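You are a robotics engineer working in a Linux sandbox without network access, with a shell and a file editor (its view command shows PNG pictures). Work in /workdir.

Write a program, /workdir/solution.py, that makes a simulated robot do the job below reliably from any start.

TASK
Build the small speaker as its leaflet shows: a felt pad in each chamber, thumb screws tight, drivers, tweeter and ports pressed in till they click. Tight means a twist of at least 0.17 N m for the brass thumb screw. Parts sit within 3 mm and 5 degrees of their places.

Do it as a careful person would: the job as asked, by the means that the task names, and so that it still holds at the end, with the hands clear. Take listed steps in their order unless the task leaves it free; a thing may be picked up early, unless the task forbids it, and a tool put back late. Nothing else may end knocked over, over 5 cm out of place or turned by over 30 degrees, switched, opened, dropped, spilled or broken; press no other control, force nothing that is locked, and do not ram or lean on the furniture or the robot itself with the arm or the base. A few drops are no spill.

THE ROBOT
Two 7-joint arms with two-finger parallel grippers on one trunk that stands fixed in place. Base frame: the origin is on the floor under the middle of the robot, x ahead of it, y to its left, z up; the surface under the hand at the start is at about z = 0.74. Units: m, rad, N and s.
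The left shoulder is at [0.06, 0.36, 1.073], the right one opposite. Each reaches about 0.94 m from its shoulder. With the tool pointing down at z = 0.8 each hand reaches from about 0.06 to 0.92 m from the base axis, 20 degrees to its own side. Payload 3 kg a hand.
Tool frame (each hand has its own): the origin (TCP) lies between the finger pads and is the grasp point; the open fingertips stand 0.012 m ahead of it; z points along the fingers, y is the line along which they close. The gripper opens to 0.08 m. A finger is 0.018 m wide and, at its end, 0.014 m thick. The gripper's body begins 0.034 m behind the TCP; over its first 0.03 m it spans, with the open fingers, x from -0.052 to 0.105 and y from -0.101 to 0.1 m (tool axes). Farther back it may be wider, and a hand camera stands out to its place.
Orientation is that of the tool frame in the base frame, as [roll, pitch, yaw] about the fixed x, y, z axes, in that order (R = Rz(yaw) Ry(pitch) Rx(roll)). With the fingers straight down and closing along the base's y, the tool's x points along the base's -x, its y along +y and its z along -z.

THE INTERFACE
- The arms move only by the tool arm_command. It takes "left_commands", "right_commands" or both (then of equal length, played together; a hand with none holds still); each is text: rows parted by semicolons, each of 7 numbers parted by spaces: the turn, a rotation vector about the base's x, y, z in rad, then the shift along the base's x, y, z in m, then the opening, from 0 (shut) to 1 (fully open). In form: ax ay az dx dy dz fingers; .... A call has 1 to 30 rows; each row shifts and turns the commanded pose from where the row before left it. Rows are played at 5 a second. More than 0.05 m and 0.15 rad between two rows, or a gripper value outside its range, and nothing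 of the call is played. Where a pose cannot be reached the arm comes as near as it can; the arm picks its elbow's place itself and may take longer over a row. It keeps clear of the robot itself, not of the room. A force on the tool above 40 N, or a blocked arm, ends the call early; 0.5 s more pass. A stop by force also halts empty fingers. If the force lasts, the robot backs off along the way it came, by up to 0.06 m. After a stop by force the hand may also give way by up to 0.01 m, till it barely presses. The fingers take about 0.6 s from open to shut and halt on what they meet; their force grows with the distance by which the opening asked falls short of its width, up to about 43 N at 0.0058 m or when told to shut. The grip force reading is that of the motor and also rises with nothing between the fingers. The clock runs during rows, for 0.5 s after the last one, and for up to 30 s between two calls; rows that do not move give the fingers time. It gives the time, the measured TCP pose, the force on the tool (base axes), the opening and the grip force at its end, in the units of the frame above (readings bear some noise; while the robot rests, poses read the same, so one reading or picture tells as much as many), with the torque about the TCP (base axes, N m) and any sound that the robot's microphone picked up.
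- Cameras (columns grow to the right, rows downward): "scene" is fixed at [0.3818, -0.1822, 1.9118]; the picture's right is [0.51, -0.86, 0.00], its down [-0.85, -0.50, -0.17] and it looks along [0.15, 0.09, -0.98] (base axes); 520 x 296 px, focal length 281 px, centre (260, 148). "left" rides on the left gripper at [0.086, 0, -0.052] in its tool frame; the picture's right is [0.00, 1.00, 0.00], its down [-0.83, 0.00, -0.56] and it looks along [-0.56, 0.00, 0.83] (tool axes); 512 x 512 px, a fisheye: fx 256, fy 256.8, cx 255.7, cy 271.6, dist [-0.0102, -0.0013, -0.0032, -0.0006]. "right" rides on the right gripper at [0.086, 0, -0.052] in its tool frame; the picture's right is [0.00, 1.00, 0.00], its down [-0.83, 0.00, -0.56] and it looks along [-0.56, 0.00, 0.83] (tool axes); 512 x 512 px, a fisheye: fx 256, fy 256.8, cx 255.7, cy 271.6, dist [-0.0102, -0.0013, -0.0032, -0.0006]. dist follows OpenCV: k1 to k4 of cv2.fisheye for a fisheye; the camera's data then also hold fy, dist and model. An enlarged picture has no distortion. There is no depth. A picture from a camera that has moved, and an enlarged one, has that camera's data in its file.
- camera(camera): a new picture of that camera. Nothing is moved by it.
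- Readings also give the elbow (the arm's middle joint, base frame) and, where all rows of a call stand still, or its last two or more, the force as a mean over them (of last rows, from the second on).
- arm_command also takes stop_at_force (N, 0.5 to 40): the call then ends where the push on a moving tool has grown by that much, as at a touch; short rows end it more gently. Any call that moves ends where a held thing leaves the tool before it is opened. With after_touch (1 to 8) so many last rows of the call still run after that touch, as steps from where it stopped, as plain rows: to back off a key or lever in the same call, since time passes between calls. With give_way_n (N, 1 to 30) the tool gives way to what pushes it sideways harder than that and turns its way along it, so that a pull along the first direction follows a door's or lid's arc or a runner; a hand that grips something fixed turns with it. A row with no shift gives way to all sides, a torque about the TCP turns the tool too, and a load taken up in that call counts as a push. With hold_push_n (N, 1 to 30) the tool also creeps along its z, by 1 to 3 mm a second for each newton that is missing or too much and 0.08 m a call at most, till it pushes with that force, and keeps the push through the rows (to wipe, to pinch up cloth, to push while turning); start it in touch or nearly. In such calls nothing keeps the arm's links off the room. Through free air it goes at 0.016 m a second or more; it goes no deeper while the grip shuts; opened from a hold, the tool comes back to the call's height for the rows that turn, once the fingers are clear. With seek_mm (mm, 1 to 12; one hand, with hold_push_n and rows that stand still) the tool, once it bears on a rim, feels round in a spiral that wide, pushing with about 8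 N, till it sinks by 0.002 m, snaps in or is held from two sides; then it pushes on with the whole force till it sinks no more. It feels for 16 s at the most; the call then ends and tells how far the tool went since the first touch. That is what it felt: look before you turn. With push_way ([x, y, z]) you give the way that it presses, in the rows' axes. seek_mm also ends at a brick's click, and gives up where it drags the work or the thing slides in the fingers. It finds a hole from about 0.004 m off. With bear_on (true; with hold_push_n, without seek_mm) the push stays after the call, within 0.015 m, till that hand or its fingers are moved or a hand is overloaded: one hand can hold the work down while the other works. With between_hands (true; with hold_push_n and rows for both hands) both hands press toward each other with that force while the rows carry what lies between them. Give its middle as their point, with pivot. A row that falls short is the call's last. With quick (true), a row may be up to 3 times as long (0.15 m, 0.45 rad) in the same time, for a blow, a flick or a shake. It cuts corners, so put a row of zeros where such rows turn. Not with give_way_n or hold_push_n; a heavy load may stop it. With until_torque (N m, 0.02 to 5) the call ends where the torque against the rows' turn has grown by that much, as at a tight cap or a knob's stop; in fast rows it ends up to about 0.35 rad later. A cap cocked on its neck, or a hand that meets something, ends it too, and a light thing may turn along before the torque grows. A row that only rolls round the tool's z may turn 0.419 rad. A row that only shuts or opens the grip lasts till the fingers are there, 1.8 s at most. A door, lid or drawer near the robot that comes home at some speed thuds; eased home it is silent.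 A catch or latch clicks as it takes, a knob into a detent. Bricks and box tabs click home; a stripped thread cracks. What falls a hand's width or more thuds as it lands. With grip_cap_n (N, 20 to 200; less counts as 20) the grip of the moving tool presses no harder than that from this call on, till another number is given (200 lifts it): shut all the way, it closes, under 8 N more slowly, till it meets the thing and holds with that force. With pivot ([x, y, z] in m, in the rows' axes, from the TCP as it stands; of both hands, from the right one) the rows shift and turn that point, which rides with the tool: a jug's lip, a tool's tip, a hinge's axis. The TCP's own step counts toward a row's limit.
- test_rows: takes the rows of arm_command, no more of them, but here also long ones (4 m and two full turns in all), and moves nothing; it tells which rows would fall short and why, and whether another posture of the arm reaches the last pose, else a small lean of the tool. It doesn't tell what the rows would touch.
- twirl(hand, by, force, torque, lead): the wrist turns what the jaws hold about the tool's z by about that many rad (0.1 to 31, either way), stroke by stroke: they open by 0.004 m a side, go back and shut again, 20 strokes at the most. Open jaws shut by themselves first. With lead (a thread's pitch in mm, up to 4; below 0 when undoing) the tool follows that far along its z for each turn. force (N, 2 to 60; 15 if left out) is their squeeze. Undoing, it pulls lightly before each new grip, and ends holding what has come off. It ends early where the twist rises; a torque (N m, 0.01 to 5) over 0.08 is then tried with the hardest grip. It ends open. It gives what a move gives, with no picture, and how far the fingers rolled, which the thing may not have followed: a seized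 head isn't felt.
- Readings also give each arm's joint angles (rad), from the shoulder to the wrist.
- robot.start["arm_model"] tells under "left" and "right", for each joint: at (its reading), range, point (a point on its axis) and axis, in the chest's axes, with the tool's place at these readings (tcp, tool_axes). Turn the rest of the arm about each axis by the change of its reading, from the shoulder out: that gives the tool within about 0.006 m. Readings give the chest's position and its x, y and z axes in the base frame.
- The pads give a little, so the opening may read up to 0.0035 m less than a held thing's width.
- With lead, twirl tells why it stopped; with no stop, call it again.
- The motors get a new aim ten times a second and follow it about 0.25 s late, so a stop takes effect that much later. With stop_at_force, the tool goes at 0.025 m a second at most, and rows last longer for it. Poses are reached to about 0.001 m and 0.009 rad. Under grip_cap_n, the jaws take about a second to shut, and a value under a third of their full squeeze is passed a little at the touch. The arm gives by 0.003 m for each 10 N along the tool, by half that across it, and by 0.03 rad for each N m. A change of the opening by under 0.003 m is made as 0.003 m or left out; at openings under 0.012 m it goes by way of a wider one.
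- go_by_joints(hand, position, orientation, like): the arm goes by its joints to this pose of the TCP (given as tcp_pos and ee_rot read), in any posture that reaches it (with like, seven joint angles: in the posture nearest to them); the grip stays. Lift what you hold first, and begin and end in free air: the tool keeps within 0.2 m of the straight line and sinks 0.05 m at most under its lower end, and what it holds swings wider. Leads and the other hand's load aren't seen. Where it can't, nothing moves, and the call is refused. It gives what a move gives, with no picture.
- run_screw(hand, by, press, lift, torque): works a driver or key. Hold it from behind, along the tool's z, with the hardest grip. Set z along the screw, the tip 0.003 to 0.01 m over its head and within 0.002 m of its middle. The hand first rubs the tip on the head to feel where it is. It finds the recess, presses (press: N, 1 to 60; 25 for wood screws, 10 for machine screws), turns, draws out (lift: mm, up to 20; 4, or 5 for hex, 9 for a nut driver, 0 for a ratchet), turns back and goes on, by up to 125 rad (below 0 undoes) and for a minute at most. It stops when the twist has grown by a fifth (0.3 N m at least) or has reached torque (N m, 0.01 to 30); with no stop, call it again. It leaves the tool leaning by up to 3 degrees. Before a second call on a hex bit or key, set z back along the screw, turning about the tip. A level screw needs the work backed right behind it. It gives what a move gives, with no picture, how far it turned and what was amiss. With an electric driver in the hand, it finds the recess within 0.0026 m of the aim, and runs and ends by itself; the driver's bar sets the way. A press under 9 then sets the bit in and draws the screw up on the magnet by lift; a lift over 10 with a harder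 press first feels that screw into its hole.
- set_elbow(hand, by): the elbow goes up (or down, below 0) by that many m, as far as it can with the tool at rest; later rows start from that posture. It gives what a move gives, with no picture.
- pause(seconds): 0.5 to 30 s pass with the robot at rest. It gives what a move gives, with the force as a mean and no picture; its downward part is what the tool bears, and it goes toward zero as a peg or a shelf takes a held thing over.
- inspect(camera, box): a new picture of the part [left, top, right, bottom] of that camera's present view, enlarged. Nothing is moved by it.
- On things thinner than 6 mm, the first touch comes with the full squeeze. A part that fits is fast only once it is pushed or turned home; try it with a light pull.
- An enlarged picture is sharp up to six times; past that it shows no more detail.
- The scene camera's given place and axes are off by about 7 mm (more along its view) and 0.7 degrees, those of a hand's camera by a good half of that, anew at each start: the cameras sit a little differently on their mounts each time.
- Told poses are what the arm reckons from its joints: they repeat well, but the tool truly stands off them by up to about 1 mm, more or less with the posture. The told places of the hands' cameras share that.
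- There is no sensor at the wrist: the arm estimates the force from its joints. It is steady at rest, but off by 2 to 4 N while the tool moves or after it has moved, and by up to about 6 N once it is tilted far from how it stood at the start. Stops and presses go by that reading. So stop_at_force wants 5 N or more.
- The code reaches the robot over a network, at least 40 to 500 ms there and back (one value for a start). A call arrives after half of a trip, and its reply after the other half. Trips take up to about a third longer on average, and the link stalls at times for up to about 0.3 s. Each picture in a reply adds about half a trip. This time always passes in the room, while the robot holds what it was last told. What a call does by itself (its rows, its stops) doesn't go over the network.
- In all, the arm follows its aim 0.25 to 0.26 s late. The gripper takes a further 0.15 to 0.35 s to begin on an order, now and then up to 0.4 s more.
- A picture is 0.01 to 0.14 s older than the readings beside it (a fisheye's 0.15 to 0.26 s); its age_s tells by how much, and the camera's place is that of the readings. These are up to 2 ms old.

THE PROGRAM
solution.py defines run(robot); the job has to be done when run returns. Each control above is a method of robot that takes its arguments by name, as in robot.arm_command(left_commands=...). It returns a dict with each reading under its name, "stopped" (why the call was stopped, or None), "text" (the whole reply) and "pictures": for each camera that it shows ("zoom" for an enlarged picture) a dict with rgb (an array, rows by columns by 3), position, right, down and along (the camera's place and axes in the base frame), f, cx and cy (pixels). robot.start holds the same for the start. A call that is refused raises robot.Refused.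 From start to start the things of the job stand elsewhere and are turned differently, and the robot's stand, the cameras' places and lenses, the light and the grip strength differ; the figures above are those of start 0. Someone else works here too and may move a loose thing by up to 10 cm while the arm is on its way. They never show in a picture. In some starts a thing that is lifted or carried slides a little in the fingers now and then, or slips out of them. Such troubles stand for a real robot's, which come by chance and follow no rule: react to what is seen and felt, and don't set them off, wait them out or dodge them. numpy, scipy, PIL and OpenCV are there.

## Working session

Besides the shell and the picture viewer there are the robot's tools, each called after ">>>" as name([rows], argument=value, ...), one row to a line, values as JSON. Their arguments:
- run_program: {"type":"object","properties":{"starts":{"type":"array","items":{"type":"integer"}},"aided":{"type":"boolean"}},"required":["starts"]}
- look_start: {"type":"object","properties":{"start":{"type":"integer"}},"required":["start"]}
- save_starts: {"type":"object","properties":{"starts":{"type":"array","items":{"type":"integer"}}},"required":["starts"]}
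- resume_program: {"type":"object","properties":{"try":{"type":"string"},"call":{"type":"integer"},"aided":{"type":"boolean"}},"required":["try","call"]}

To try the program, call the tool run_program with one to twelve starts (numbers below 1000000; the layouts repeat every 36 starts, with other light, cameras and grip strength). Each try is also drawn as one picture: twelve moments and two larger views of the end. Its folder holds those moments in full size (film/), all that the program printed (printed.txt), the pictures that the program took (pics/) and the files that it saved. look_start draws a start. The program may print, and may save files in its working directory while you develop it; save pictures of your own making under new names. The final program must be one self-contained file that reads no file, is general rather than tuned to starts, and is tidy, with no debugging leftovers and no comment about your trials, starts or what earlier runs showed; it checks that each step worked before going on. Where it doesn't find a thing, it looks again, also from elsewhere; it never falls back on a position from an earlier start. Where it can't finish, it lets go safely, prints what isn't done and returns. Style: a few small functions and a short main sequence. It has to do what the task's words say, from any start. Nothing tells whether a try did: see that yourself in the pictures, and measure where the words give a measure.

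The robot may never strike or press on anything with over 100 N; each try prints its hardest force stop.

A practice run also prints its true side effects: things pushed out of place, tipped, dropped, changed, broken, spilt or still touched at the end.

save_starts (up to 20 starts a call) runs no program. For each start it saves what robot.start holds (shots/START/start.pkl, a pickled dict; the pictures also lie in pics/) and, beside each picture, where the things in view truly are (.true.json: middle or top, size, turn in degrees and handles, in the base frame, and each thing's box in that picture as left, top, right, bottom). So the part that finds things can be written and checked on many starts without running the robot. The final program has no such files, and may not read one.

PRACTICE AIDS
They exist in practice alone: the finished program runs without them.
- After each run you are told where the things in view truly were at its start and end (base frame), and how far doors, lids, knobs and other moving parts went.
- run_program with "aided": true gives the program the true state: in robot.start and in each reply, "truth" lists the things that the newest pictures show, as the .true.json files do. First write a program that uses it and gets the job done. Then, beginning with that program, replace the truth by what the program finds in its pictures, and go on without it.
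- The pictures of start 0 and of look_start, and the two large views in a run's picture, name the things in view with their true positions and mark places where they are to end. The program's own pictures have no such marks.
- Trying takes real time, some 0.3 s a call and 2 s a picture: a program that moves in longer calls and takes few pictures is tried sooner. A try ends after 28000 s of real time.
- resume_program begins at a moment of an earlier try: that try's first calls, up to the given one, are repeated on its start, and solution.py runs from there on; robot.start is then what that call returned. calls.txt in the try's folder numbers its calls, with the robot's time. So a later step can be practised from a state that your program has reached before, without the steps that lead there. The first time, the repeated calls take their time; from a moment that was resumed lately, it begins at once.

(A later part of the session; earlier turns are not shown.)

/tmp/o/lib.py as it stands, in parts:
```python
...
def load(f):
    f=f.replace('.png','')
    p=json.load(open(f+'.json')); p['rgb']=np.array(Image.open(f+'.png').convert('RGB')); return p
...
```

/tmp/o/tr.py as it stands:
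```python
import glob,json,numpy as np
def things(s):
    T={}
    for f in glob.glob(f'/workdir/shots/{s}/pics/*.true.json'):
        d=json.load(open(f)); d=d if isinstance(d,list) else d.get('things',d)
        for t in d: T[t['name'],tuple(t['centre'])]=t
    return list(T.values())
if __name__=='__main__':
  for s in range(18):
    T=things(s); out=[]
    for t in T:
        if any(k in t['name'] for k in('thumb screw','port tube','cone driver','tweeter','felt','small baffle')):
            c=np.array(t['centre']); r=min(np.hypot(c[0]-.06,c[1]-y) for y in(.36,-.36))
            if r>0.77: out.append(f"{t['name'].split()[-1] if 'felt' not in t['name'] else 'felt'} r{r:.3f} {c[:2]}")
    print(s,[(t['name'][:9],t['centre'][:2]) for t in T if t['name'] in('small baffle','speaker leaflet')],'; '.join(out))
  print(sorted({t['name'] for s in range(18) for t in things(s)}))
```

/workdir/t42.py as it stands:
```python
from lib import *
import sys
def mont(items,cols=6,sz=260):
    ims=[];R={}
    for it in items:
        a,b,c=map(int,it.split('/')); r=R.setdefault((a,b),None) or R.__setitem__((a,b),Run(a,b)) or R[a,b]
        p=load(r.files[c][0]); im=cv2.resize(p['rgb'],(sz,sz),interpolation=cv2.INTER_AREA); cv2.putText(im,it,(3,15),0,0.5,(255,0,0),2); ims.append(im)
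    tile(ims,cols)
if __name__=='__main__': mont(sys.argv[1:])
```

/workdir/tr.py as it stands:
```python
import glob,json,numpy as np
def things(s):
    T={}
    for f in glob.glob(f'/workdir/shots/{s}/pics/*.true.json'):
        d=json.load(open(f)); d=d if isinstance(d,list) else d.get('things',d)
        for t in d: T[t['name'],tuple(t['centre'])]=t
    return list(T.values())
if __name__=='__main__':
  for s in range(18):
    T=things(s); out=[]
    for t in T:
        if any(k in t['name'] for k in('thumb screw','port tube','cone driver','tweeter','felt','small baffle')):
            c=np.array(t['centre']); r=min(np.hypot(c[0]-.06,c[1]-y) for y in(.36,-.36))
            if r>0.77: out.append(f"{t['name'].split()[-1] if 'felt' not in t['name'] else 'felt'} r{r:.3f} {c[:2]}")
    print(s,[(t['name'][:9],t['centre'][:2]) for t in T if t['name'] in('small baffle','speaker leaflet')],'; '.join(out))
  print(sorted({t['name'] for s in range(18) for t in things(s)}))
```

```bash
cd /workdir; ls runs/025_start46 | head -30; cat t61.py; grep -n "camera\|inspect" runs/025_start46/log.txt | sed -n 38,60p | tr '\n' ' '; cat t80.py
```

```text
calls.txt
film
film.png
log.txt
pics
printed.txt
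solution.py
state_119.pkl
state_138.pkl
state_151.pkl
state_158.pkl
state_172.pkl
state_181.pkl
state_189.pkl
state_198.pkl
state_205.pkl
state_34.pkl
state_60.pkl
state_74.pkl
state_99.pkl
truths.pkl
from t42 import *
# t61.py run start from to : all pictures in a range
a,b,c,d=map(int,sys.argv[1:5]); r=Run(a,b); ks=[k for k in r.files if c<=k<=d]; print(ks)
mont([f'{a}/{b}/{k}' for k in ks],cols=int(sys.argv[5]) if len(sys.argv)>5 else 4,sz=int(sys.argv[6]) if len(sys.argv)>6 else 380)
160:  #108 inspect left 169:  #114 camera left 178:  #119 camera left 182:  #121 camera left 184:  #123 camera left 186:  #125 camera left 191:  #127 inspect left 200:  #133 camera left 209:  #138 camera left 213:  #140 camera left 215:  #142 camera left 217:  #144 camera left 222:  #146 inspect left 233:  #153 camera left 235:  #155 camera left 237:  #157 camera left 246:  #161 camera right 248:  #163 camera right 250:  #165 camera right 253:  #167 camera right 255:  #169 camera right 257:  #171 camera right 267:  #176 camera left from t50 import *
s=int(sys.argv[1]); k=K[sys.argv[2]]; c=[float(x) for x in sys.argv[3:5]]+[0.755]
b=bench_of(s); own=np.vstack([x for x in b.tall if x[:,1].max()<0.4]); print(own.min(0),own.max(0))
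for yaw in range(0,360,30):
    T=pose(dict(name=sys.argv[2],centre=c,yaw=yaw,tilt=float(sys.argv[5]))); print(yaw,tell(b,k,T),end=' | ',flush=True)
```

```bash
cd /workdir; python3 - <<'E'
import json,glob,numpy as np
# where do loose parts lie in the layouts already shown
import collections
P=collections.defaultdict(list)
for d in sorted(glob.glob('shots/*')):
    fs=glob.glob(d+'/**/*scene*.true.json',recursive=True)
    if not fs: continue
    t=json.load(open(fs[0]))
    t=t if isinstance(t,list) else t.get('things',t)
    for x in t:
        c=x.get('centre') or x.get('middle')
        P[x['name']].append((d.split('/')[-1],c))
for k,v in P.items():
    A=np.array([c for _,c in v if c is not None]); 
    if len(A): print(k,len(v),A.min(0).round(3),A.max(0).round(3), [ (s,np.round(c,3).tolist()) for s,c in v if c[0]>0.86][:6] if 'leaflet' not in k else '')
E
```

```text
small speaker cabinet 18 [ 0.429 -0.01   0.79 ] [0.639 0.142 0.79 ] []
window brace 36 [0.415 0.211 0.787] [0.66  0.369 0.787] []
felt pad 54 [0.35  0.002 0.75 ] [0.931 0.433 0.75 ] [('0', [0.931, 0.337, 0.75]), ('1', [0.866, 0.266, 0.75]), ('10', [0.908, 0.222, 0.75]), ('4', [0.895, 0.315, 0.75]), ('6', [0.869, 0.345, 0.75]), ('7', [0.894, 0.338, 0.75])]
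small baffle 18 [ 0.705 -0.083  0.768] [0.848 0.076 0.768] []
brass thumb screw 72 [ 0.321 -0.461  0.751] [ 0.891 -0.009  0.764] [('15', [0.877, -0.285, 0.751]), ('8', [0.882, -0.328, 0.751]), ('9', [0.891, -0.369, 0.751])]
cone driver 36 [ 0.327 -0.454  0.762] [ 0.887 -0.017  0.762] [('9', [0.887, -0.246, 0.762])]
dome tweeter 18 [ 0.332 -0.467  0.753] [0.899 0.031 0.753] [('0', [0.899, -0.336, 0.753])]
port tube 36 [ 0.446 -0.518  0.754] [ 0.938 -0.017  0.755] [('1', [0.877, -0.416, 0.755]), ('11', [0.917, -0.223, 0.755]), ('12', [0.938, -0.225, 0.755]), ('3', [0.862, -0.214, 0.755])]
```

```bash
cd /workdir; python3 t61.py 25 46 140 157 4 380; sed -n 213,240p runs/025_start46/log.txt | cut -c1-330
```

```text
[140, 142, 144, 146, 153, 155, 157]
  #140 camera left
  #141 arm_c19 t383.5 L p[0.8365,0.2924,0.9368] F[-0.1,0.7,2.4] w0.0637 q7 0.161   || [-0.044, 0.942, 0.234, 0.983, -0.197, 1.237, 0.161] || rot[-3.138, -0.002, 3.14] g0.0 M[-0.12, 0.05, -0.08]
  #142 camera left
  #143 arm_c6 t386.0 L p[0.8359,0.2321,0.9364] F[0.2,1.0,0.6] w0.0637 q7 0.232   || [0.044, 0.988, 0.232, 0.901, -0.201, 1.272, 0.232] || rot[-3.14, -0.002, 3.14] g0.1 M[-0.03, 0.19, -0.12]
  #144 camera left
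< search 1s felt pad 1.21 [0.91  0.222 0.76 ] t0 | 0.93 [0.908 0.222 0.767] t90
< locate 2s [0.9099 0.2217 0.76  ] yaw 0.0 tilt 0 [err [ 0.9 -0.3  0. ] true tilt 0 yaw -53.0]
< plan 2s left final False w 0 lean 42 cam -60
  #145 arm_c29 t396.1 L p[0.8848,0.2673,0.7916] F[-2.0,3.6,0.6] w0.0637 q7 1.578   || [-0.154, 1.22, 0.33, 1.033, 0.583, 0.653, 1.578] || rot[-3.136, -0.731, -1.052] g0.0 M[-0.36, 0.01, -0.1]
  #146 inspect left
  fit pick felt pad merit 0.91 moved [-0.8  0.8  0. ] turned [0. 0. 0.] [err [0.2 0.4 0. ] true tilt 0 yaw -53.0]
  #147 arm_c2 t397.6 L p[0.893,0.2524,0.7735] F[-0.9,4.2,1.5] w0.0637 q7 1.613   || [-0.11, 1.314, 0.318, 0.902, 0.564, 0.674, 1.613] || rot[-3.138, -0.731, -1.052] g0.0 M[-0.39, 0.07, -0.14]
  #148 arm_c10 t400.2 L p[0.9009,0.2387,0.7552] F[-2.1,4.6,1.1] w0.0636 q7 1.663 {'stop_at_force': 8}  || [-0.058, 1.442, 0.302, 0.707, 0.536, 0.723, 1.663] || rot[-3.138, -0.731, -1.052] g0.0 M[-0.41, -0.03, -0.21]
  #149 arm_c2 t401.4 L p[0.9009,0.239,0.7552] F[-1.5,4.5,1.9] w0.0326 q7 1.663  ['stopped in row 2 (left hand): the held thing left the tool'] || [-0.058, 1.442, 0.302, 0.707, 0.536, 0.723, 1.663] || rot[-3.138, -0.731, -1.052] g0.0 M[-0.32, -0.1, -0.22]
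  #150 arm_c2 t402.8 L p[0.9008,0.2388,0.7552] F[-1.6,4.3,1.0] w0.0627 q7 1.663   || [-0.058, 1.442, 0.302, 0.707, 0.536, 0.723, 1.663] || rot[-3.138, -0.731, -1.052] g0.1 M[-0.27, -0.07, -0.21]
!! grasp: the grip on the felt pad failed
> free_hands 
  #151 arm_c3 t404.0 L p[0.8841,0.2675,0.7922] F[-1.0,3.8,0.5] w0.0627 q7 1.574   || [-0.154, 1.215, 0.328, 1.04, 0.59, 0.651, 1.574] || rot[-3.138, -0.731, -1.051] g0.0 M[-0.24, -0.09, -0.13]
> fetch ===== felt pad (1 to go) after call 151
  #152 arm_c28 t410.6 L p[0.8161,0.2214,0.9381] F[-0.1,0.4,0.9] w0.0627 q7 0.264   || [0.038, 0.876, 0.234, 1.1, -0.192, 1.183, 0.264] || rot[-3.14, 0.003, -3.14] g0.0 M[0.02, 0.02, -0.16]
  #153 camera left
  #154 arm_c19 t415.8 L p[0.8363,0.2914,0.9377] F[1.9,0.8,0.5] w0.0627 q7 0.159   || [-0.037, 0.939, 0.223, 0.986, -0.188, 1.236, 0.159] || rot[-3.14, 0.0, -3.141] g0.1 M[-0.18, 0.26, -0.34]
  #155 camera left
  #156 arm_c6 t418.4 L p[0.8361,0.2311,0.9375] F[0.7,1.7,1.2] w0.0627 q7 0.232   || [0.051, 0.988, 0.222, 0.897, -0.192, 1.274, 0.232] || rot[-3.14, -0.002, -3.141] g0.0 M[-0.24, 0.24, -0.1]
  #157 camera left
< search 1s felt pad 1.18 [0.917 0.202 0.76 ] t0 | 0.95 [0.913 0.202 0.767] t90
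< locate 3s [0.9167 0.2018 0.76  ] yaw 0.0 tilt 0 [err [ 1.7 -1.2  0. ] true tilt 0 yaw -104.0]
!! plan: no hand gets to the felt pad
```

View /workdir/m.png

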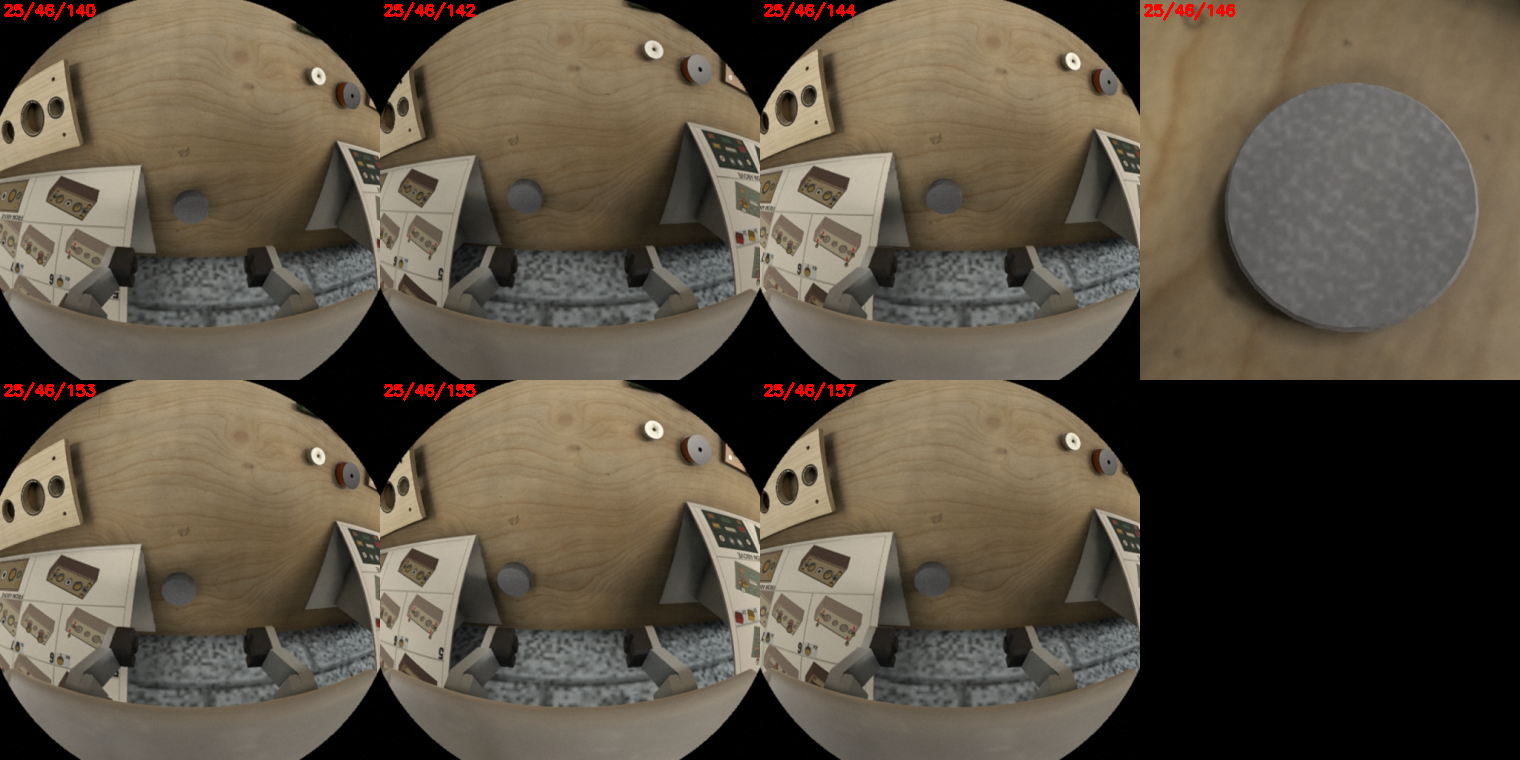

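```bash
cd /workdir; ls -d runs/*_start{10,11,12,46,47,48,0,36}; for d in runs/02*; do grep -H -A12 "final False w 0 " $d/log.txt | grep "plan\|grasp\|!!" | cut -c1-170; done; grep "best_found leaflet" runs/025_start46/log.txt | cut -c1-200
```

```text
runs/002_start0
runs/003_start0
runs/004_start0
runs/005_start0
runs/014_start10
runs/014_start11
runs/014_start12
runs/015_start10
runs/015_start12
runs/016_start12
runs/017_start10
runs/017_start12
runs/018_start10
runs/018_start12
runs/019_start10
runs/019_start12
runs/020_start12
runs/021_start0
runs/022_start0
runs/022_start10
runs/022_start11
runs/022_start12
runs/025_start36
runs/025_start46
runs/025_start47
runs/025_start48
runs/021_start13/log.txt:< plan 1s right final False w 0 lean 60 cam -60
runs/021_start13/log.txt-< grasp 0s held [-0.003  -0.0013  0.0062] z [ 0.865 -0.001 -0.502]
runs/021_start13/log.txt:< plan 1s left final False w 0 lean 15 cam 180
runs/021_start13/log.txt-< grasp 0s held [0.0032 0.0037 0.0038] z [ 0.539  0.83  -0.146]
runs/021_start13/log.txt:< plan 1s right final False w 0 lean 0 cam -105
runs/021_start13/log.txt-< grasp 0s held [0.0054 0.0025 0.0094] z [0.894 0.449 0.002]
runs/021_start13/log.txt-!! lay_down: the thumb screw slipped out
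runs/021_start13/log.txt:< plan 1s right final False w 0 lean 15 cam 165
runs/021_start13/log.txt-< grasp 0s held [-0.0021 -0.0042  0.003 ] z [-0.533 -0.813 -0.234]
runs/021_start13/log.txt:< plan 1s left final False w 0 lean 0 cam 180
runs/021_start13/log.txt-< grasp 0s held [ 0.0014 -0.016   0.0015] z [ 0.059 -0.998 -0.002]
runs/021_start13/log.txt:< plan 0s right final False w 0 lean 0 cam -150
runs/021_start13/log.txt-< grasp 0s held [-0.0136 -0.0205 -0.0007] z [-0.544 -0.83  -0.125]
runs/021_start13/log.txt:< plan 0s right final False w 0 lean 30 cam -120
runs/021_start13/log.txt-< grasp 0s held [ 0.014  -0.0214 -0.0013] z [ 0.379 -0.853 -0.358]
runs/021_start13/log.txt-!! lay_down: the port has shifted in the fingers
runs/021_start13/log.txt:< plan 0s right final False w 0 lean 0 cam -165
runs/021_start13/log.txt-< grasp 0s held [-0.0019 -0.0265  0.0007] z [-0.111 -0.986 -0.122]
runs/021_start4/log.txt:< plan 1s left final False w 0 lean 0 cam 180
runs/021_start4/log.txt-!! grasp: the grip on the felt pad failed
runs/021_start6/log.txt:< plan 0s right final False w 0 lean 0 cam -135
runs/021_start6/log.txt-< grasp 0s held [0.0144 0.0078 0.0025] z [ 0.878  0.478 -0.003]
runs/021_start9/log.txt:< plan 1s left final False w 0 lean 30 cam 0
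runs/021_start9/log.txt-< grasp 0s held [-0.0047  0.0005  0.006 ] z [ 0.499  0.    -0.867]
runs/022_start1/log.txt:< plan 1s left final False w 0 lean 34 cam -0
runs/022_start1/log.txt-< grasp 0s held [ 0.0011 -0.0007  0.0005] z [ 0.558  0.001 -0.83 ]
runs/022_start1/log.txt:< plan 5s left final False w 0 lean 0 cam -165
runs/022_start1/log.txt-!! grasp: the grip on the tweeter failed
runs/022_start10/log.txt:< plan 1s left final False w 0 lean 27 cam 133
runs/022_start10/log.txt-!! fetch: the felt pad is no longer there
runs/022_start12/log.txt:< plan 2s right final False w 0 lean 34 cam -115
runs/022_start12/log.txt-< grasp 0s held [0.0064 0.0046 0.0103] z [ 0.554  0.518 -0.652]
runs/022_start14/log.txt:< plan 5s left final False w 0 lean 12 cam 89
runs/022_start14/log.txt-!! fetch: the felt pad is no longer there
runs/022_start14/log.txt:< plan 4s right final False w 0 lean 20 cam 148
runs/022_start14/log.txt-< grasp 0s held [ 0.0256 -0.0025 -0.0014] z [ 0.953 -0.001 -0.303]
runs/022_start15/log.txt:< plan 9s right final False w 0 lean 12 cam 179
runs/022_start15/log.txt-< grasp 0s held [ 0.0065 -0.0039  0.0145] z [ 0.722 -0.661 -0.207]
runs/022_start15/log.txt:< plan 7s right final False w 0 lean 12 cam 165
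runs/022_start15/log.txt-!! fetch: the driver is no longer there
runs/022_start15/log.txt:< plan 8s left final False w 0 lean 0 cam -120
runs/022_start15/log.txt:< plan 6s right final False w 0 lean 0 cam 120
runs/022_start15/log.txt-!! fetch: the driver is no longer there
runs/022_start16/log.txt:< plan 5s right final False w 0 lean 34 cam 103
runs/022_start16/log.txt-< grasp 0s held [-0.0019 -0.0025  0.0169] z [-1.    -0.008  0.022]
runs/022_start17/log.txt:< plan 4s right final False w 0 lean 12 cam -135
runs/022_start17/log.txt-< grasp 0s held [-0.004   0.0011  0.0089] z [-0.973  0.131  0.192]
runs/022_start17/log.txt-!! fetch: the thumb screw slipped out
runs/022_start17/log.txt:< plan 4s right final False w 0 lean 12 cam -135
runs/022_start17/log.txt-< grasp 0s held [-0.0032  0.0005  0.0078] z [-0.98   0.027  0.198]
runs/022_start17/log.txt:< plan 7s right final False w 0 lean 12 cam -120
runs/022_start17/log.txt-< grasp 0s held [0.0053 0.0013 0.0035] z [ 0.963  0.169 -0.208]
runs/022_start17/log.txt:< plan 6s right final False w 0 lean 12 cam -45
runs/022_start17/log.txt-< grasp 0s held [ 0.0263 -0.0013  0.0101] z [ 0.997 -0.058  0.045]
runs/022_start17/log.txt-!! lay_down: the thumb screw slipped out
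runs/022_start17/log.txt:< plan 7s right final False w 0 lean 42 cam 120
runs/022_start17/log.txt-< grasp 0s held [-0.0035 -0.0015  0.0011] z [-0.413 -0.33  -0.849]
runs/022_start2/log.txt:< plan 8s right final False w 0 lean 0 cam -90
runs/022_start2/log.txt-< grasp 0s held [ 0.006  -0.0009  0.0021] z [ 0.995 -0.099 -0.002]
runs/022_start4/log.txt:< plan 7s right final False w 0 lean 12 cam -46
runs/022_start4/log.txt-< grasp 0s held [-0.005   0.0003  0.0107] z [-0.933  0.309  0.186]
runs/022_start9/log.txt:< plan 3s right final False w 0 lean 20 cam -90
runs/022_start9/log.txt-!! grasp: the grip on the thumb screw failed
runs/024_start1/log.txt:< plan 4s right final False w 0 lean 27 cam 180
runs/024_start1/log.txt-< grasp 0s held [ 0.003  -0.0007  0.0002] z [ 0.83  -0.023 -0.557]
runs/024_start13/log.txt:< plan 3s left final False w 0 lean 0 cam 150
runs/024_start13/log.txt-< grasp 0s held [ 0.0003  0.0005 -0.0058] z [ 0.    -0.002 -1.   ]
runs/024_start13/log.txt:< plan 8s right final False w 0 lean 0 cam -150
runs/024_start13/log.txt-< grasp 0s held [0.0048 0.0008 0.0029] z [ 1.     0.028 -0.   ]
runs/024_start13/log.txt:< plan 8s right final False w 0 lean 20 cam 60
runs/024_start13/log.txt-< grasp 0s held [-0.0061 -0.0014  0.0037] z [-0.916 -0.223 -0.334]
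runs/024_start13/log.txt:< plan 4s right final False w 0 lean 12 cam -135
runs/024_start13/log.txt-< grasp 0s held [ 0.0103 -0.024  -0.003 ] z [ 0.255 -0.939 -0.232]
runs/024_start13/log.txt:< plan 6s right final False w 0 lean 12 cam -29
runs/024_start13/log.txt-< grasp 0s held [ 0.054  -0.004   0.0091] z [ 0.998 -0.051  0.049]
runs/024_start14/log.txt:< plan 3s left final False w 0 lean 0 cam 135
runs/024_start14/log.txt-< grasp 0s held [-0.0016 -0.001  -0.0078] z [-0.005  0.    -1.   ]
runs/024_start14/log.txt:< plan 4s right final False w 0 lean 12 cam -120
runs/024_start14/log.txt-< grasp 0s held [-0.0034  0.0006  0.0044] z [-0.977  0.056  0.205]
runs/024_start14/log.txt:< plan 9s right final False w 0 lean 0 cam -105
runs/024_start14/log.txt-< grasp 0s held [-0.0084 -0.0128  0.0016] z [-0.316 -0.949  0.001]
runs/024_start17/log.txt:< plan 5s right final False w 0 lean 12 cam -120
runs/024_start17/log.txt-< grasp 0s held [-0.0052 -0.0015  0.0043] z [-0.968 -0.141  0.207]
runs/024_start17/log.txt:< plan 8s right final False w 0 lean 0 cam -120
runs/024_start17/log.txt-< grasp 0s held [ 0.0044 -0.0009  0.0022] z [ 0.987  0.164 -0.001]
runs/024_start17/log.txt-!! fetch: the thumb screw slipped out
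runs/024_start17/log.txt:< plan 12s right final False w 0 lean 0 cam -120
runs/024_start17/log.txt-< grasp 0s held [ 0.0047 -0.0002  0.003 ] z [ 0.999 -0.044  0.   ]
runs/024_start17/log.txt:< plan 8s right final False w 0 lean 12 cam 90
runs/024_start17/log.txt-< grasp 0s held [-0.0179  0.0088  0.0011] z [-0.654  0.744 -0.134]
runs/024_start4/log.txt:< plan 9s right final False w 0 lean 0 cam -60
runs/024_start4/log.txt-< grasp 0s held [-0.0032  0.0051  0.0027] z [-0.836  0.548 -0.001]
runs/024_start4/log.txt:< plan 4s right final False w 0 lean 12 cam -150
runs/024_start4/log.txt-< grasp 0s held [ 0.0199 -0.0187 -0.0059] z [ 0.592 -0.766 -0.251]
runs/024_start5/log.txt:< plan 5s right final False w 0 lean 12 cam 150
runs/024_start5/log.txt-< grasp 0s held [0.0051 0.0053 0.0045] z [ 0.826  0.537 -0.172]
runs/024_start5/log.txt:< plan 5s right final False w 0 lean 12 cam -165
runs/024_start5/log.txt-< grasp 0s held [0.0059 0.0011 0.0052] z [ 0.979 -0.031 -0.202]
runs/024_start5/log.txt:< plan 7s right final False w 0 lean 0 cam 165
runs/024_start5/log.txt-< grasp 0s held [0.0043 0.0002 0.0025] z [ 0.993 -0.011 -0.12 ]
runs/024_start6/log.txt:< plan 8s right final False w 0 lean 0 cam -165
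runs/024_start6/log.txt-< grasp 0s held [ 0.0057 -0.0002  0.0028] z [ 1.    -0.001  0.005]
runs/024_start6/log.txt:< plan 10s right final False w 0 lean 0 cam -30
runs/024_start6/log.txt-< grasp 0s held [ 0.0044 -0.0009  0.0034] z [ 0.994 -0.11   0.002]
runs/024_start8/log.txt:< plan 10s right final False w 0 lean 12 cam -105
runs/024_start8/log.txt-< grasp 0s held [0.001  0.004  0.0065] z [ 0.804  0.562 -0.196]
runs/024_start8/log.txt:< plan 5s right final False w 0 lean 0 cam -135
runs/024_start8/log.txt-< grasp 0s held [ 0.0469 -0.0051 -0.0044] z [ 0.986 -0.116 -0.122]
runs/024_start9/log.txt:< plan 6s right final False w 0 lean 12 cam -135
runs/024_start9/log.txt-< grasp 0s held [ 0.001  -0.0026  0.0067] z [ 0.82  -0.553 -0.144]
runs/025_start38/log.txt:< plan 8s right final False w 0 lean 0 cam -90
runs/025_start38/log.txt-< grasp 0s held [ 0.006  -0.0001  0.0027] z [ 0.996 -0.094 -0.002]
runs/025_start41/log.txt:< plan 5s right final False w 0 lean 12 cam -165
runs/025_start41/log.txt-< grasp 0s held [0.0044 0.0001 0.0044] z [ 0.979 -0.042 -0.201]
runs/025_start41/log.txt:< plan 4s right final False w 0 lean 12 cam 150
runs/025_start41/log.txt-< grasp 0s held [-0.0001  0.0038  0.0033] z [ 0.808  0.563 -0.171]
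runs/025_start41/log.txt:< plan 6s right final False w 0 lean 0 cam 165
runs/025_start41/log.txt-< grasp 0s held [ 0.0041 -0.0001  0.0032] z [ 0.992  0.001 -0.127]
runs/025_start46/log.txt:< plan 2s left final False w 0 lean 42 cam -60
runs/025_start46/log.txt-!! grasp: the grip on the felt pad failed
runs/025_start49/log.txt:< plan 10s right final False w 0 lean 0 cam -105
runs/025_start49/log.txt-< grasp 0s held [0.0067 0.0023 0.0026] z [0.897 0.443 0.002]
runs/025_start49/log.txt:< plan 5s right final False w 0 lean 0 cam -150
runs/025_start49/log.txt-< grasp 0s held [ 0.0056 -0.0018  0.0027] z [ 1.     0.023 -0.009]
runs/025_start49/log.txt:< plan 4s right final False w 0 lean 20 cam 120
runs/025_start49/log.txt-< grasp 0s held [-0.0041 -0.0017  0.0075] z [-0.993  0.022 -0.117]
runs/025_start49/log.txt:< plan 5s right final False w 0 lean 12 cam -29
runs/025_start49/log.txt-< grasp 0s held [ 0.0554 -0.0034  0.01  ] z [ 0.996 -0.069  0.048]
runs/025_start51/log.txt:< plan 9s right final False w 0 lean 0 cam -165
runs/025_start51/log.txt-< grasp 0s held [ 0.0051 -0.0031  0.0032] z [ 0.882 -0.471 -0.003]
runs/025_start51/log.txt:< plan 7s right final False w 0 lean 12 cam -16
runs/025_start51/log.txt-< grasp 0s held [-0.0033  0.0026  0.008 ] z [-0.919  0.388  0.074]
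runs/025_start52/log.txt:< plan 10s right final False w 0 lean 0 cam 165
runs/025_start52/log.txt-< grasp 0s held [-0.0148 -0.021  -0.0013] z [-0.459 -0.88  -0.122]
runs/025_start53/log.txt:< plan 5s right final False w 0 lean 12 cam -120
runs/025_start53/log.txt-< grasp 0s held [-0.0062 -0.0013  0.0049] z [-0.97  -0.136  0.204]
runs/025_start53/log.txt:< plan 6s right final False w 0 lean 0 cam 105
runs/025_start53/log.txt-< grasp 0s held [-0.0044  0.0045  0.0033] z [-0.832  0.554 -0.001]
runs/025_start53/log.txt:< plan 8s right final False w 0 lean 0 cam -120
runs/025_start53/log.txt-< grasp 0s held [0.0054 0.0014 0.0028] z [ 0.986  0.164 -0.008]
> best_found leaflet [(0.74, '[ 0.8398 -0.0597  0.7404] yaw 90.0 tilt 0'), (0.39, '[ 0.8401 -0.1941  0.74  ] yaw 90.0 tilt 0')]
> best_found leaflet [(0.74, '[0.7824 0.6724 0.7399] yaw 90.4 tilt 0'), (0.33, '[0.7588 0.4592 0.7398] yaw 179.9 tilt 0')]grep: runs/023_start4/log.txt: No such file or directory
```

```bash
cd /workdir; cat t50.py; python3 - <<'E'
import json,glob
for s in (10,11,12):
    f=glob.glob(f'shots/{s}/**/*scene*.true.json',recursive=True)[0]
    t=json.load(open(f)); t=t if isinstance(t,list) else t.get('things',t)
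    print(s,[(x['name'],x['centre'],x.get('yaw'),x.get('size')) for x in t if 'leaf' in x['name'] or (x['centre'][0]>0.86)])
E
```

```text
from lib import *
from tr import things
K={'felt pad':FELT,'brass thumb screw':SCREW,'cone driver':DRIVER,'dome tweeter':TWEETER,'port tube':PORT,'small baffle':BAFFLE}
SEATS={k:s for k,s,_ in LEAFLET_STEPS}
def pose(t):
    k=K[t['name']]
    if t['tilt']>45: T=level(*t['centre'],np.radians(t['yaw']+90))@frame(turn=Y*np.radians(t['tilt']))@frame(-k.middle); return shifted(T,UP*(TABLE-at(T,k.points)[:,2].min()))
    return level(*t['centre'],np.radians(t['yaw']))@frame(-k.middle)
def bench_of(s):
    d=[x for x in sorted(glob.glob(f'runs/0[12]*_start{s}')) if glob.glob(x+'/state_[0-9]*.pkl')][-1]
    return Run(int(d[5:8]),s).at(0)
def tell(b,k,T):
    b=copy(b); b.clutter=b.clutter.copy(); b.leads=dict(b.leads); b.leads[k]=[]; b.leads[BRACE]=[]
    if k not in (FELT,): b.leads[BAFFLE]=[]; b.closed=k is not BAFFLE
    b.clutter[np.linalg.norm(MAP[...,:2]-at(T,k.middle)[:2],axis=2)<min(k.size,.04)+0.018]=False
    t0=time.time()
    try: arm,g,ps=plan(b,k,T,SEATS[k])
    except Mishap: return 'NONE'
    P=T@g.G; hold=at(inv(g.G),k.middle)*1000
    return f"{arm.side[0]} {'final' if g.final else 'pass' if ps else 'rough' if not g.width else 'relay'} lean{np.degrees(angle(P[:3,2],-UP)):.0f} w{arm.chain.stretch(P):.3f}"+(f" jaws{g.jaws} mid{hold.round().astype(int).tolist()} {time.time()-t0:.0f}s" if not g.width else '')
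if __name__=='__main__':
  for s in map(int,sys.argv[1:]):
    b=bench_of(s); out=[]
    for t in things(s):
        if t['name'] in K:
            c=np.array(t['centre']); r=min(np.hypot(c[0]-.06,c[1]-y) for y in(.36,-.36)); res=tell(b,K[t['name']],pose(t))
            if r>0.79 or res[2:6] not in ('fina','pass'): out.append(f"{t['name'].split()[-1]} r{r:.3f} yaw{t['yaw']:.0f}: {res}")
    print(s,' | '.join(out),flush=True)
10 [('felt pad', [0.908, 0.222, 0.75], -53.0, [0.054, 0.054, 0.02])]
11 [('port tube', [0.917, -0.223, 0.755], 6.0, [0.034, 0.034, 0.051])]
12 [('port tube', [0.938, -0.225, 0.755], 105.0, [0.034, 0.034, 0.051])]
```

```bash
cd /workdir; tail -n 20 src/zz_*.py; cat ed.py; tail -5 runs/025_start46/calls.txt; grep -n "^138\|^139" runs/025_start46/calls.txt | cut -c1-200; cat lg.sh; cat fake.py | head -80
```

```text
==> src/zz_felt.py <==
def dev_run(robot):
    bench = Bench([Arm(robot, 'left'), Arm(robot, 'right')])
    load_state(bench, pickle.load(open('/workdir/runs/015_start12/state_35.pkl', 'rb')))
    for p, ws in (((0.391, 0.268, 0.76), (0.046, 0.04, 0.034)), ((0.678, 0.282, 0.76), (None,))):
        T = frame(p); bench.clutter[np.linalg.norm(MAP[..., :2] - T[:2, 3], axis=2) < 0.04] = False
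        arm, grip, _ = plan(bench, FELT, T, LEAFLET_STEPS[1][1])
        for w in ws:
            arm.jaws = grip.jaws
            travel(bench, arm, backed(T @ grip.G, 0.03)); arm.feel(T @ grip.G)
            if w: arm.set_jaws(w)
            else:
                arm.jaws = 0; arm.play(STILL * 3, arm.aim, grip_cap_n=20)
            arm.play(STILL, arm.aim)
            arm.follow([shifted(arm.aim, UP * 0.04)]); arm.zoom(FELT, shifted(T, UP * 0.04))
            arm.follow([shifted(arm.aim, -UP * 0.039)]); arm.set_jaws(0.074); arm.follow([shifted(arm.aim, UP * 0.04)]); arm.zoom(FELT, T)

==> src/zz_late.py <==
def dev_run(robot):
    del LEAFLET_STEPS[:2]
    real_run(robot)

==> src/zz_late2.py <==
def dev_run(robot):
    del LEAFLET_STEPS[3]
    del LEAFLET_STEPS[:2]
    LIMIT[0] = 9
    real_run(robot)

==> src/zz_learn.py <==
def dev_run(robot):
    bench = Bench([Arm(robot, 'left'), Arm(robot, 'right')])
    learn_bench(bench)
    for kind in (FELT, SCREW, DRIVER, TWEETER, PORT):
        bench.search(kind, bench.views, np.array([0.6, 0, TABLE]), 0.7)
    save_state(bench, 'learn')
def rep(p,a,b,n=1):
    p='/workdir/src/'+p; s=open(p).read()
    assert s.count(a)>=1,(p,a[:60])
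    assert n!=1 or s.count(a)==1,('many',p,a[:60])
    open(p,'w').write(s.replace(a,b))
201 547.1 s camera
202 549.4 s arm_command
203 549.8 s camera
204 553.9 s arm_command
205 554.3 s camera
138:138 373.9 s camera
139:139 378.4 s arm_command
#!/bin/sh
# lg.sh run start [from [to]] : compact log
sed 's/ || .*//' /workdir/runs/$1_start$2/log.txt | grep -v "^ *[~^]\|^  File\|camera \(left\|right\)$\|inspect \(left\|right\)$" | sed "s/'//g; s/stop_at_force/saf/g; s/arm_c/a/" | awk -v a="${3:-0}" -v b="${4:-99999}" '{ if (match($0,/^  #[0-9]+/)) n=substr($0,4,RLENGTH-3)+0; if (n>=a && n<=b) print }' | cut -c1-${W:-260}
from t50 import *
import lib, types
G=lib.__dict__
class Fake:
    class Refused(Exception): pass
    def __init__(s,b):
        s.b=b; s.q={a.side:a.chain.posture(a.home)[0] for a in b.arms}; s.ch={a.side:a.chain for a in b.arms}; s.w=dict(left=.08,right=.08)
        s.aim={k:s.ch[k].forward(q)[0] for k,q in s.q.items()}; s.reset()
        for a in b.arms: a.robot=s; a.load=None; a.note(s.reply())
    def reset(s): s.room=1; s.hand=1; s.joints=0; s.rows=0; s.unsound=0
    def reply(s):
        r=dict(stopped=None,text='snap torque asked for')
        for a in s.b.arms:
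            k=a.side; T=s.ch[k].forward(s.q[k])[0]
            r.update({k+'_tcp_pos':T[:3,3],k+'_ee_rot':Rotation.from_matrix(T[:3,:3]).as_euler('xyz'),k+'_joint angles':s.q[k],k+'_opening':max(s.w[k],a.width if a.load else 0)})
        return r
    def watch(s,k):
        a=s.b.arms[k=='right']; s.room=min(s.room,s.ch[k].limbs(s.q[k])[:,1].min()-s.b.low[1]); s.unsound+=not s.ch[k].sound(s.q[k])
        s.hand=min(s.hand,at(s.ch[k].forward(s.q[k])[0],a.shape())[:,1].min()-s.b.low[1])
    def arm_command(s,left_commands=None,right_commands=None,**o):
        k='left' if left_commands else 'right'
        for row in (left_commands or right_commands).split(';'):
            v=np.array(row.split(),float); A=s.aim[k]; s.aim[k]=frame(A[:3,3]+v[3:6],rot(v[:3])@A[:3,:3]); s.w[k]=v[6]*.08
            c=s.ch[k]; s.q[k]=np.clip(c.track(s.q[k],s.aim[k]),c.low-[.12,.12,.12,.2,.12,.12,.4],c.high+[.12]*6+[.4] if 0 else c.high+np.array([.12]*6+[.4])); s.watch(k); s.rows+=1
        T=s.ch[k].forward(s.q[k])[0]
        if dist(T,s.aim[k])>0.003: s.aim[k]=T
        return s.reply()
    def go_by_joints(s,hand,like,**k):
        s.q[hand]=np.array(like); s.aim[hand]=s.ch[hand].forward(s.q[hand])[0]; s.watch(hand); s.joints+=1; return s.reply()
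    def twirl(s,**k): return s.reply()
def grasp(self,kind,T,grip):
    self.set_jaws(0); self.load,self.held,self.width=kind,inv(self.T)@T,grip.width or grip.jaws-.009; self.loose=min((grip.width or grip.jaws)+.01,.08)
class Blank:
    def without(s,*a): return s
Arm.grasp=grasp; Arm.zoom=lambda s,k,T:Blank(); Arm.look=lambda s:Blank(); Arm.check_load=lambda s,ground=0:True; G['sight']=lambda b,a,c:True
Round.fit=Plate.fit=lambda s,v,T,*a,**k:(T,1)
def job(b,F,k,T):
    b.leads={BRACE:[],BAFFLE:[],k:[]}; b.closed=k not in(FELT,BAFFLE); out=[]; F.reset(); seats=SEATS[k][:2]
    b.clutter[np.linalg.norm(MAP[...,:2]-at(T,k.middle)[:2],axis=2)<min(k.size,.04)+0.018]=False
    try:
        for _ in range(3):
            look_round(b,at(T,k.middle)); arm,g,ps=plan(b,k,T,seats); out.append(arm.side[0]+('F' if g.final else 'P' if ps else 'L')); pick(b,arm,k,T,g)
            if ps: out.append(f'y{ps[1][1,3]:.2f}z{ps[1][2,3]:.2f}'); arm=hand_over(b,arm,*ps)
            if ps or g.final:
                insert(b,arm,seats)
                if k is not FELT: hover(b,k,seats[0],0.03,0*X)
                break
            lay_down(b,arm); T=arm.let_go_at
            if k is not FELT and isinstance(k,Round):
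                T=level(*at(T,k.middle),heading(T[:3,2]))@frame(turn=Y*k.tilts[0])@frame(-k.middle); T=shifted(T,UP*(TABLE-at(T,k.points)[:,2].min()))
    except Mishap as e:
        out.append('!! '+str(e))
        for a in b.arms: a.load=None; a.jaws=.08
    bad=F.room<0.068 or F.hand<0.008 or F.unsound or '!!' in out[-1]
    return bad,f"{k.name[:6]} {' '.join(out)} j{F.joints}"+(f" ROOM {F.room:.3f} hand {F.hand:.3f} uns{F.unsound}" if bad else '')
if __name__=='__main__':
  for s in map(int,sys.argv[1:]):
    b=bench_of(s); F=Fake(b); t0=time.time()
    R=[job(b,F,K[t['name']],pose(t)) for t in sorted(things(s),key=lambda t:list(K).index(t['name']) if t['name'] in K else 9) if t['name'] in K]
    for a in b.arms: park(b,a)
    print(s,f'{time.time()-t0:.0f}s',' | '.join(r[1] for r in R if r[0] or 'P' in r[1] or 'L' in r[1] or not r[1].endswith('j0')),flush=True)
```

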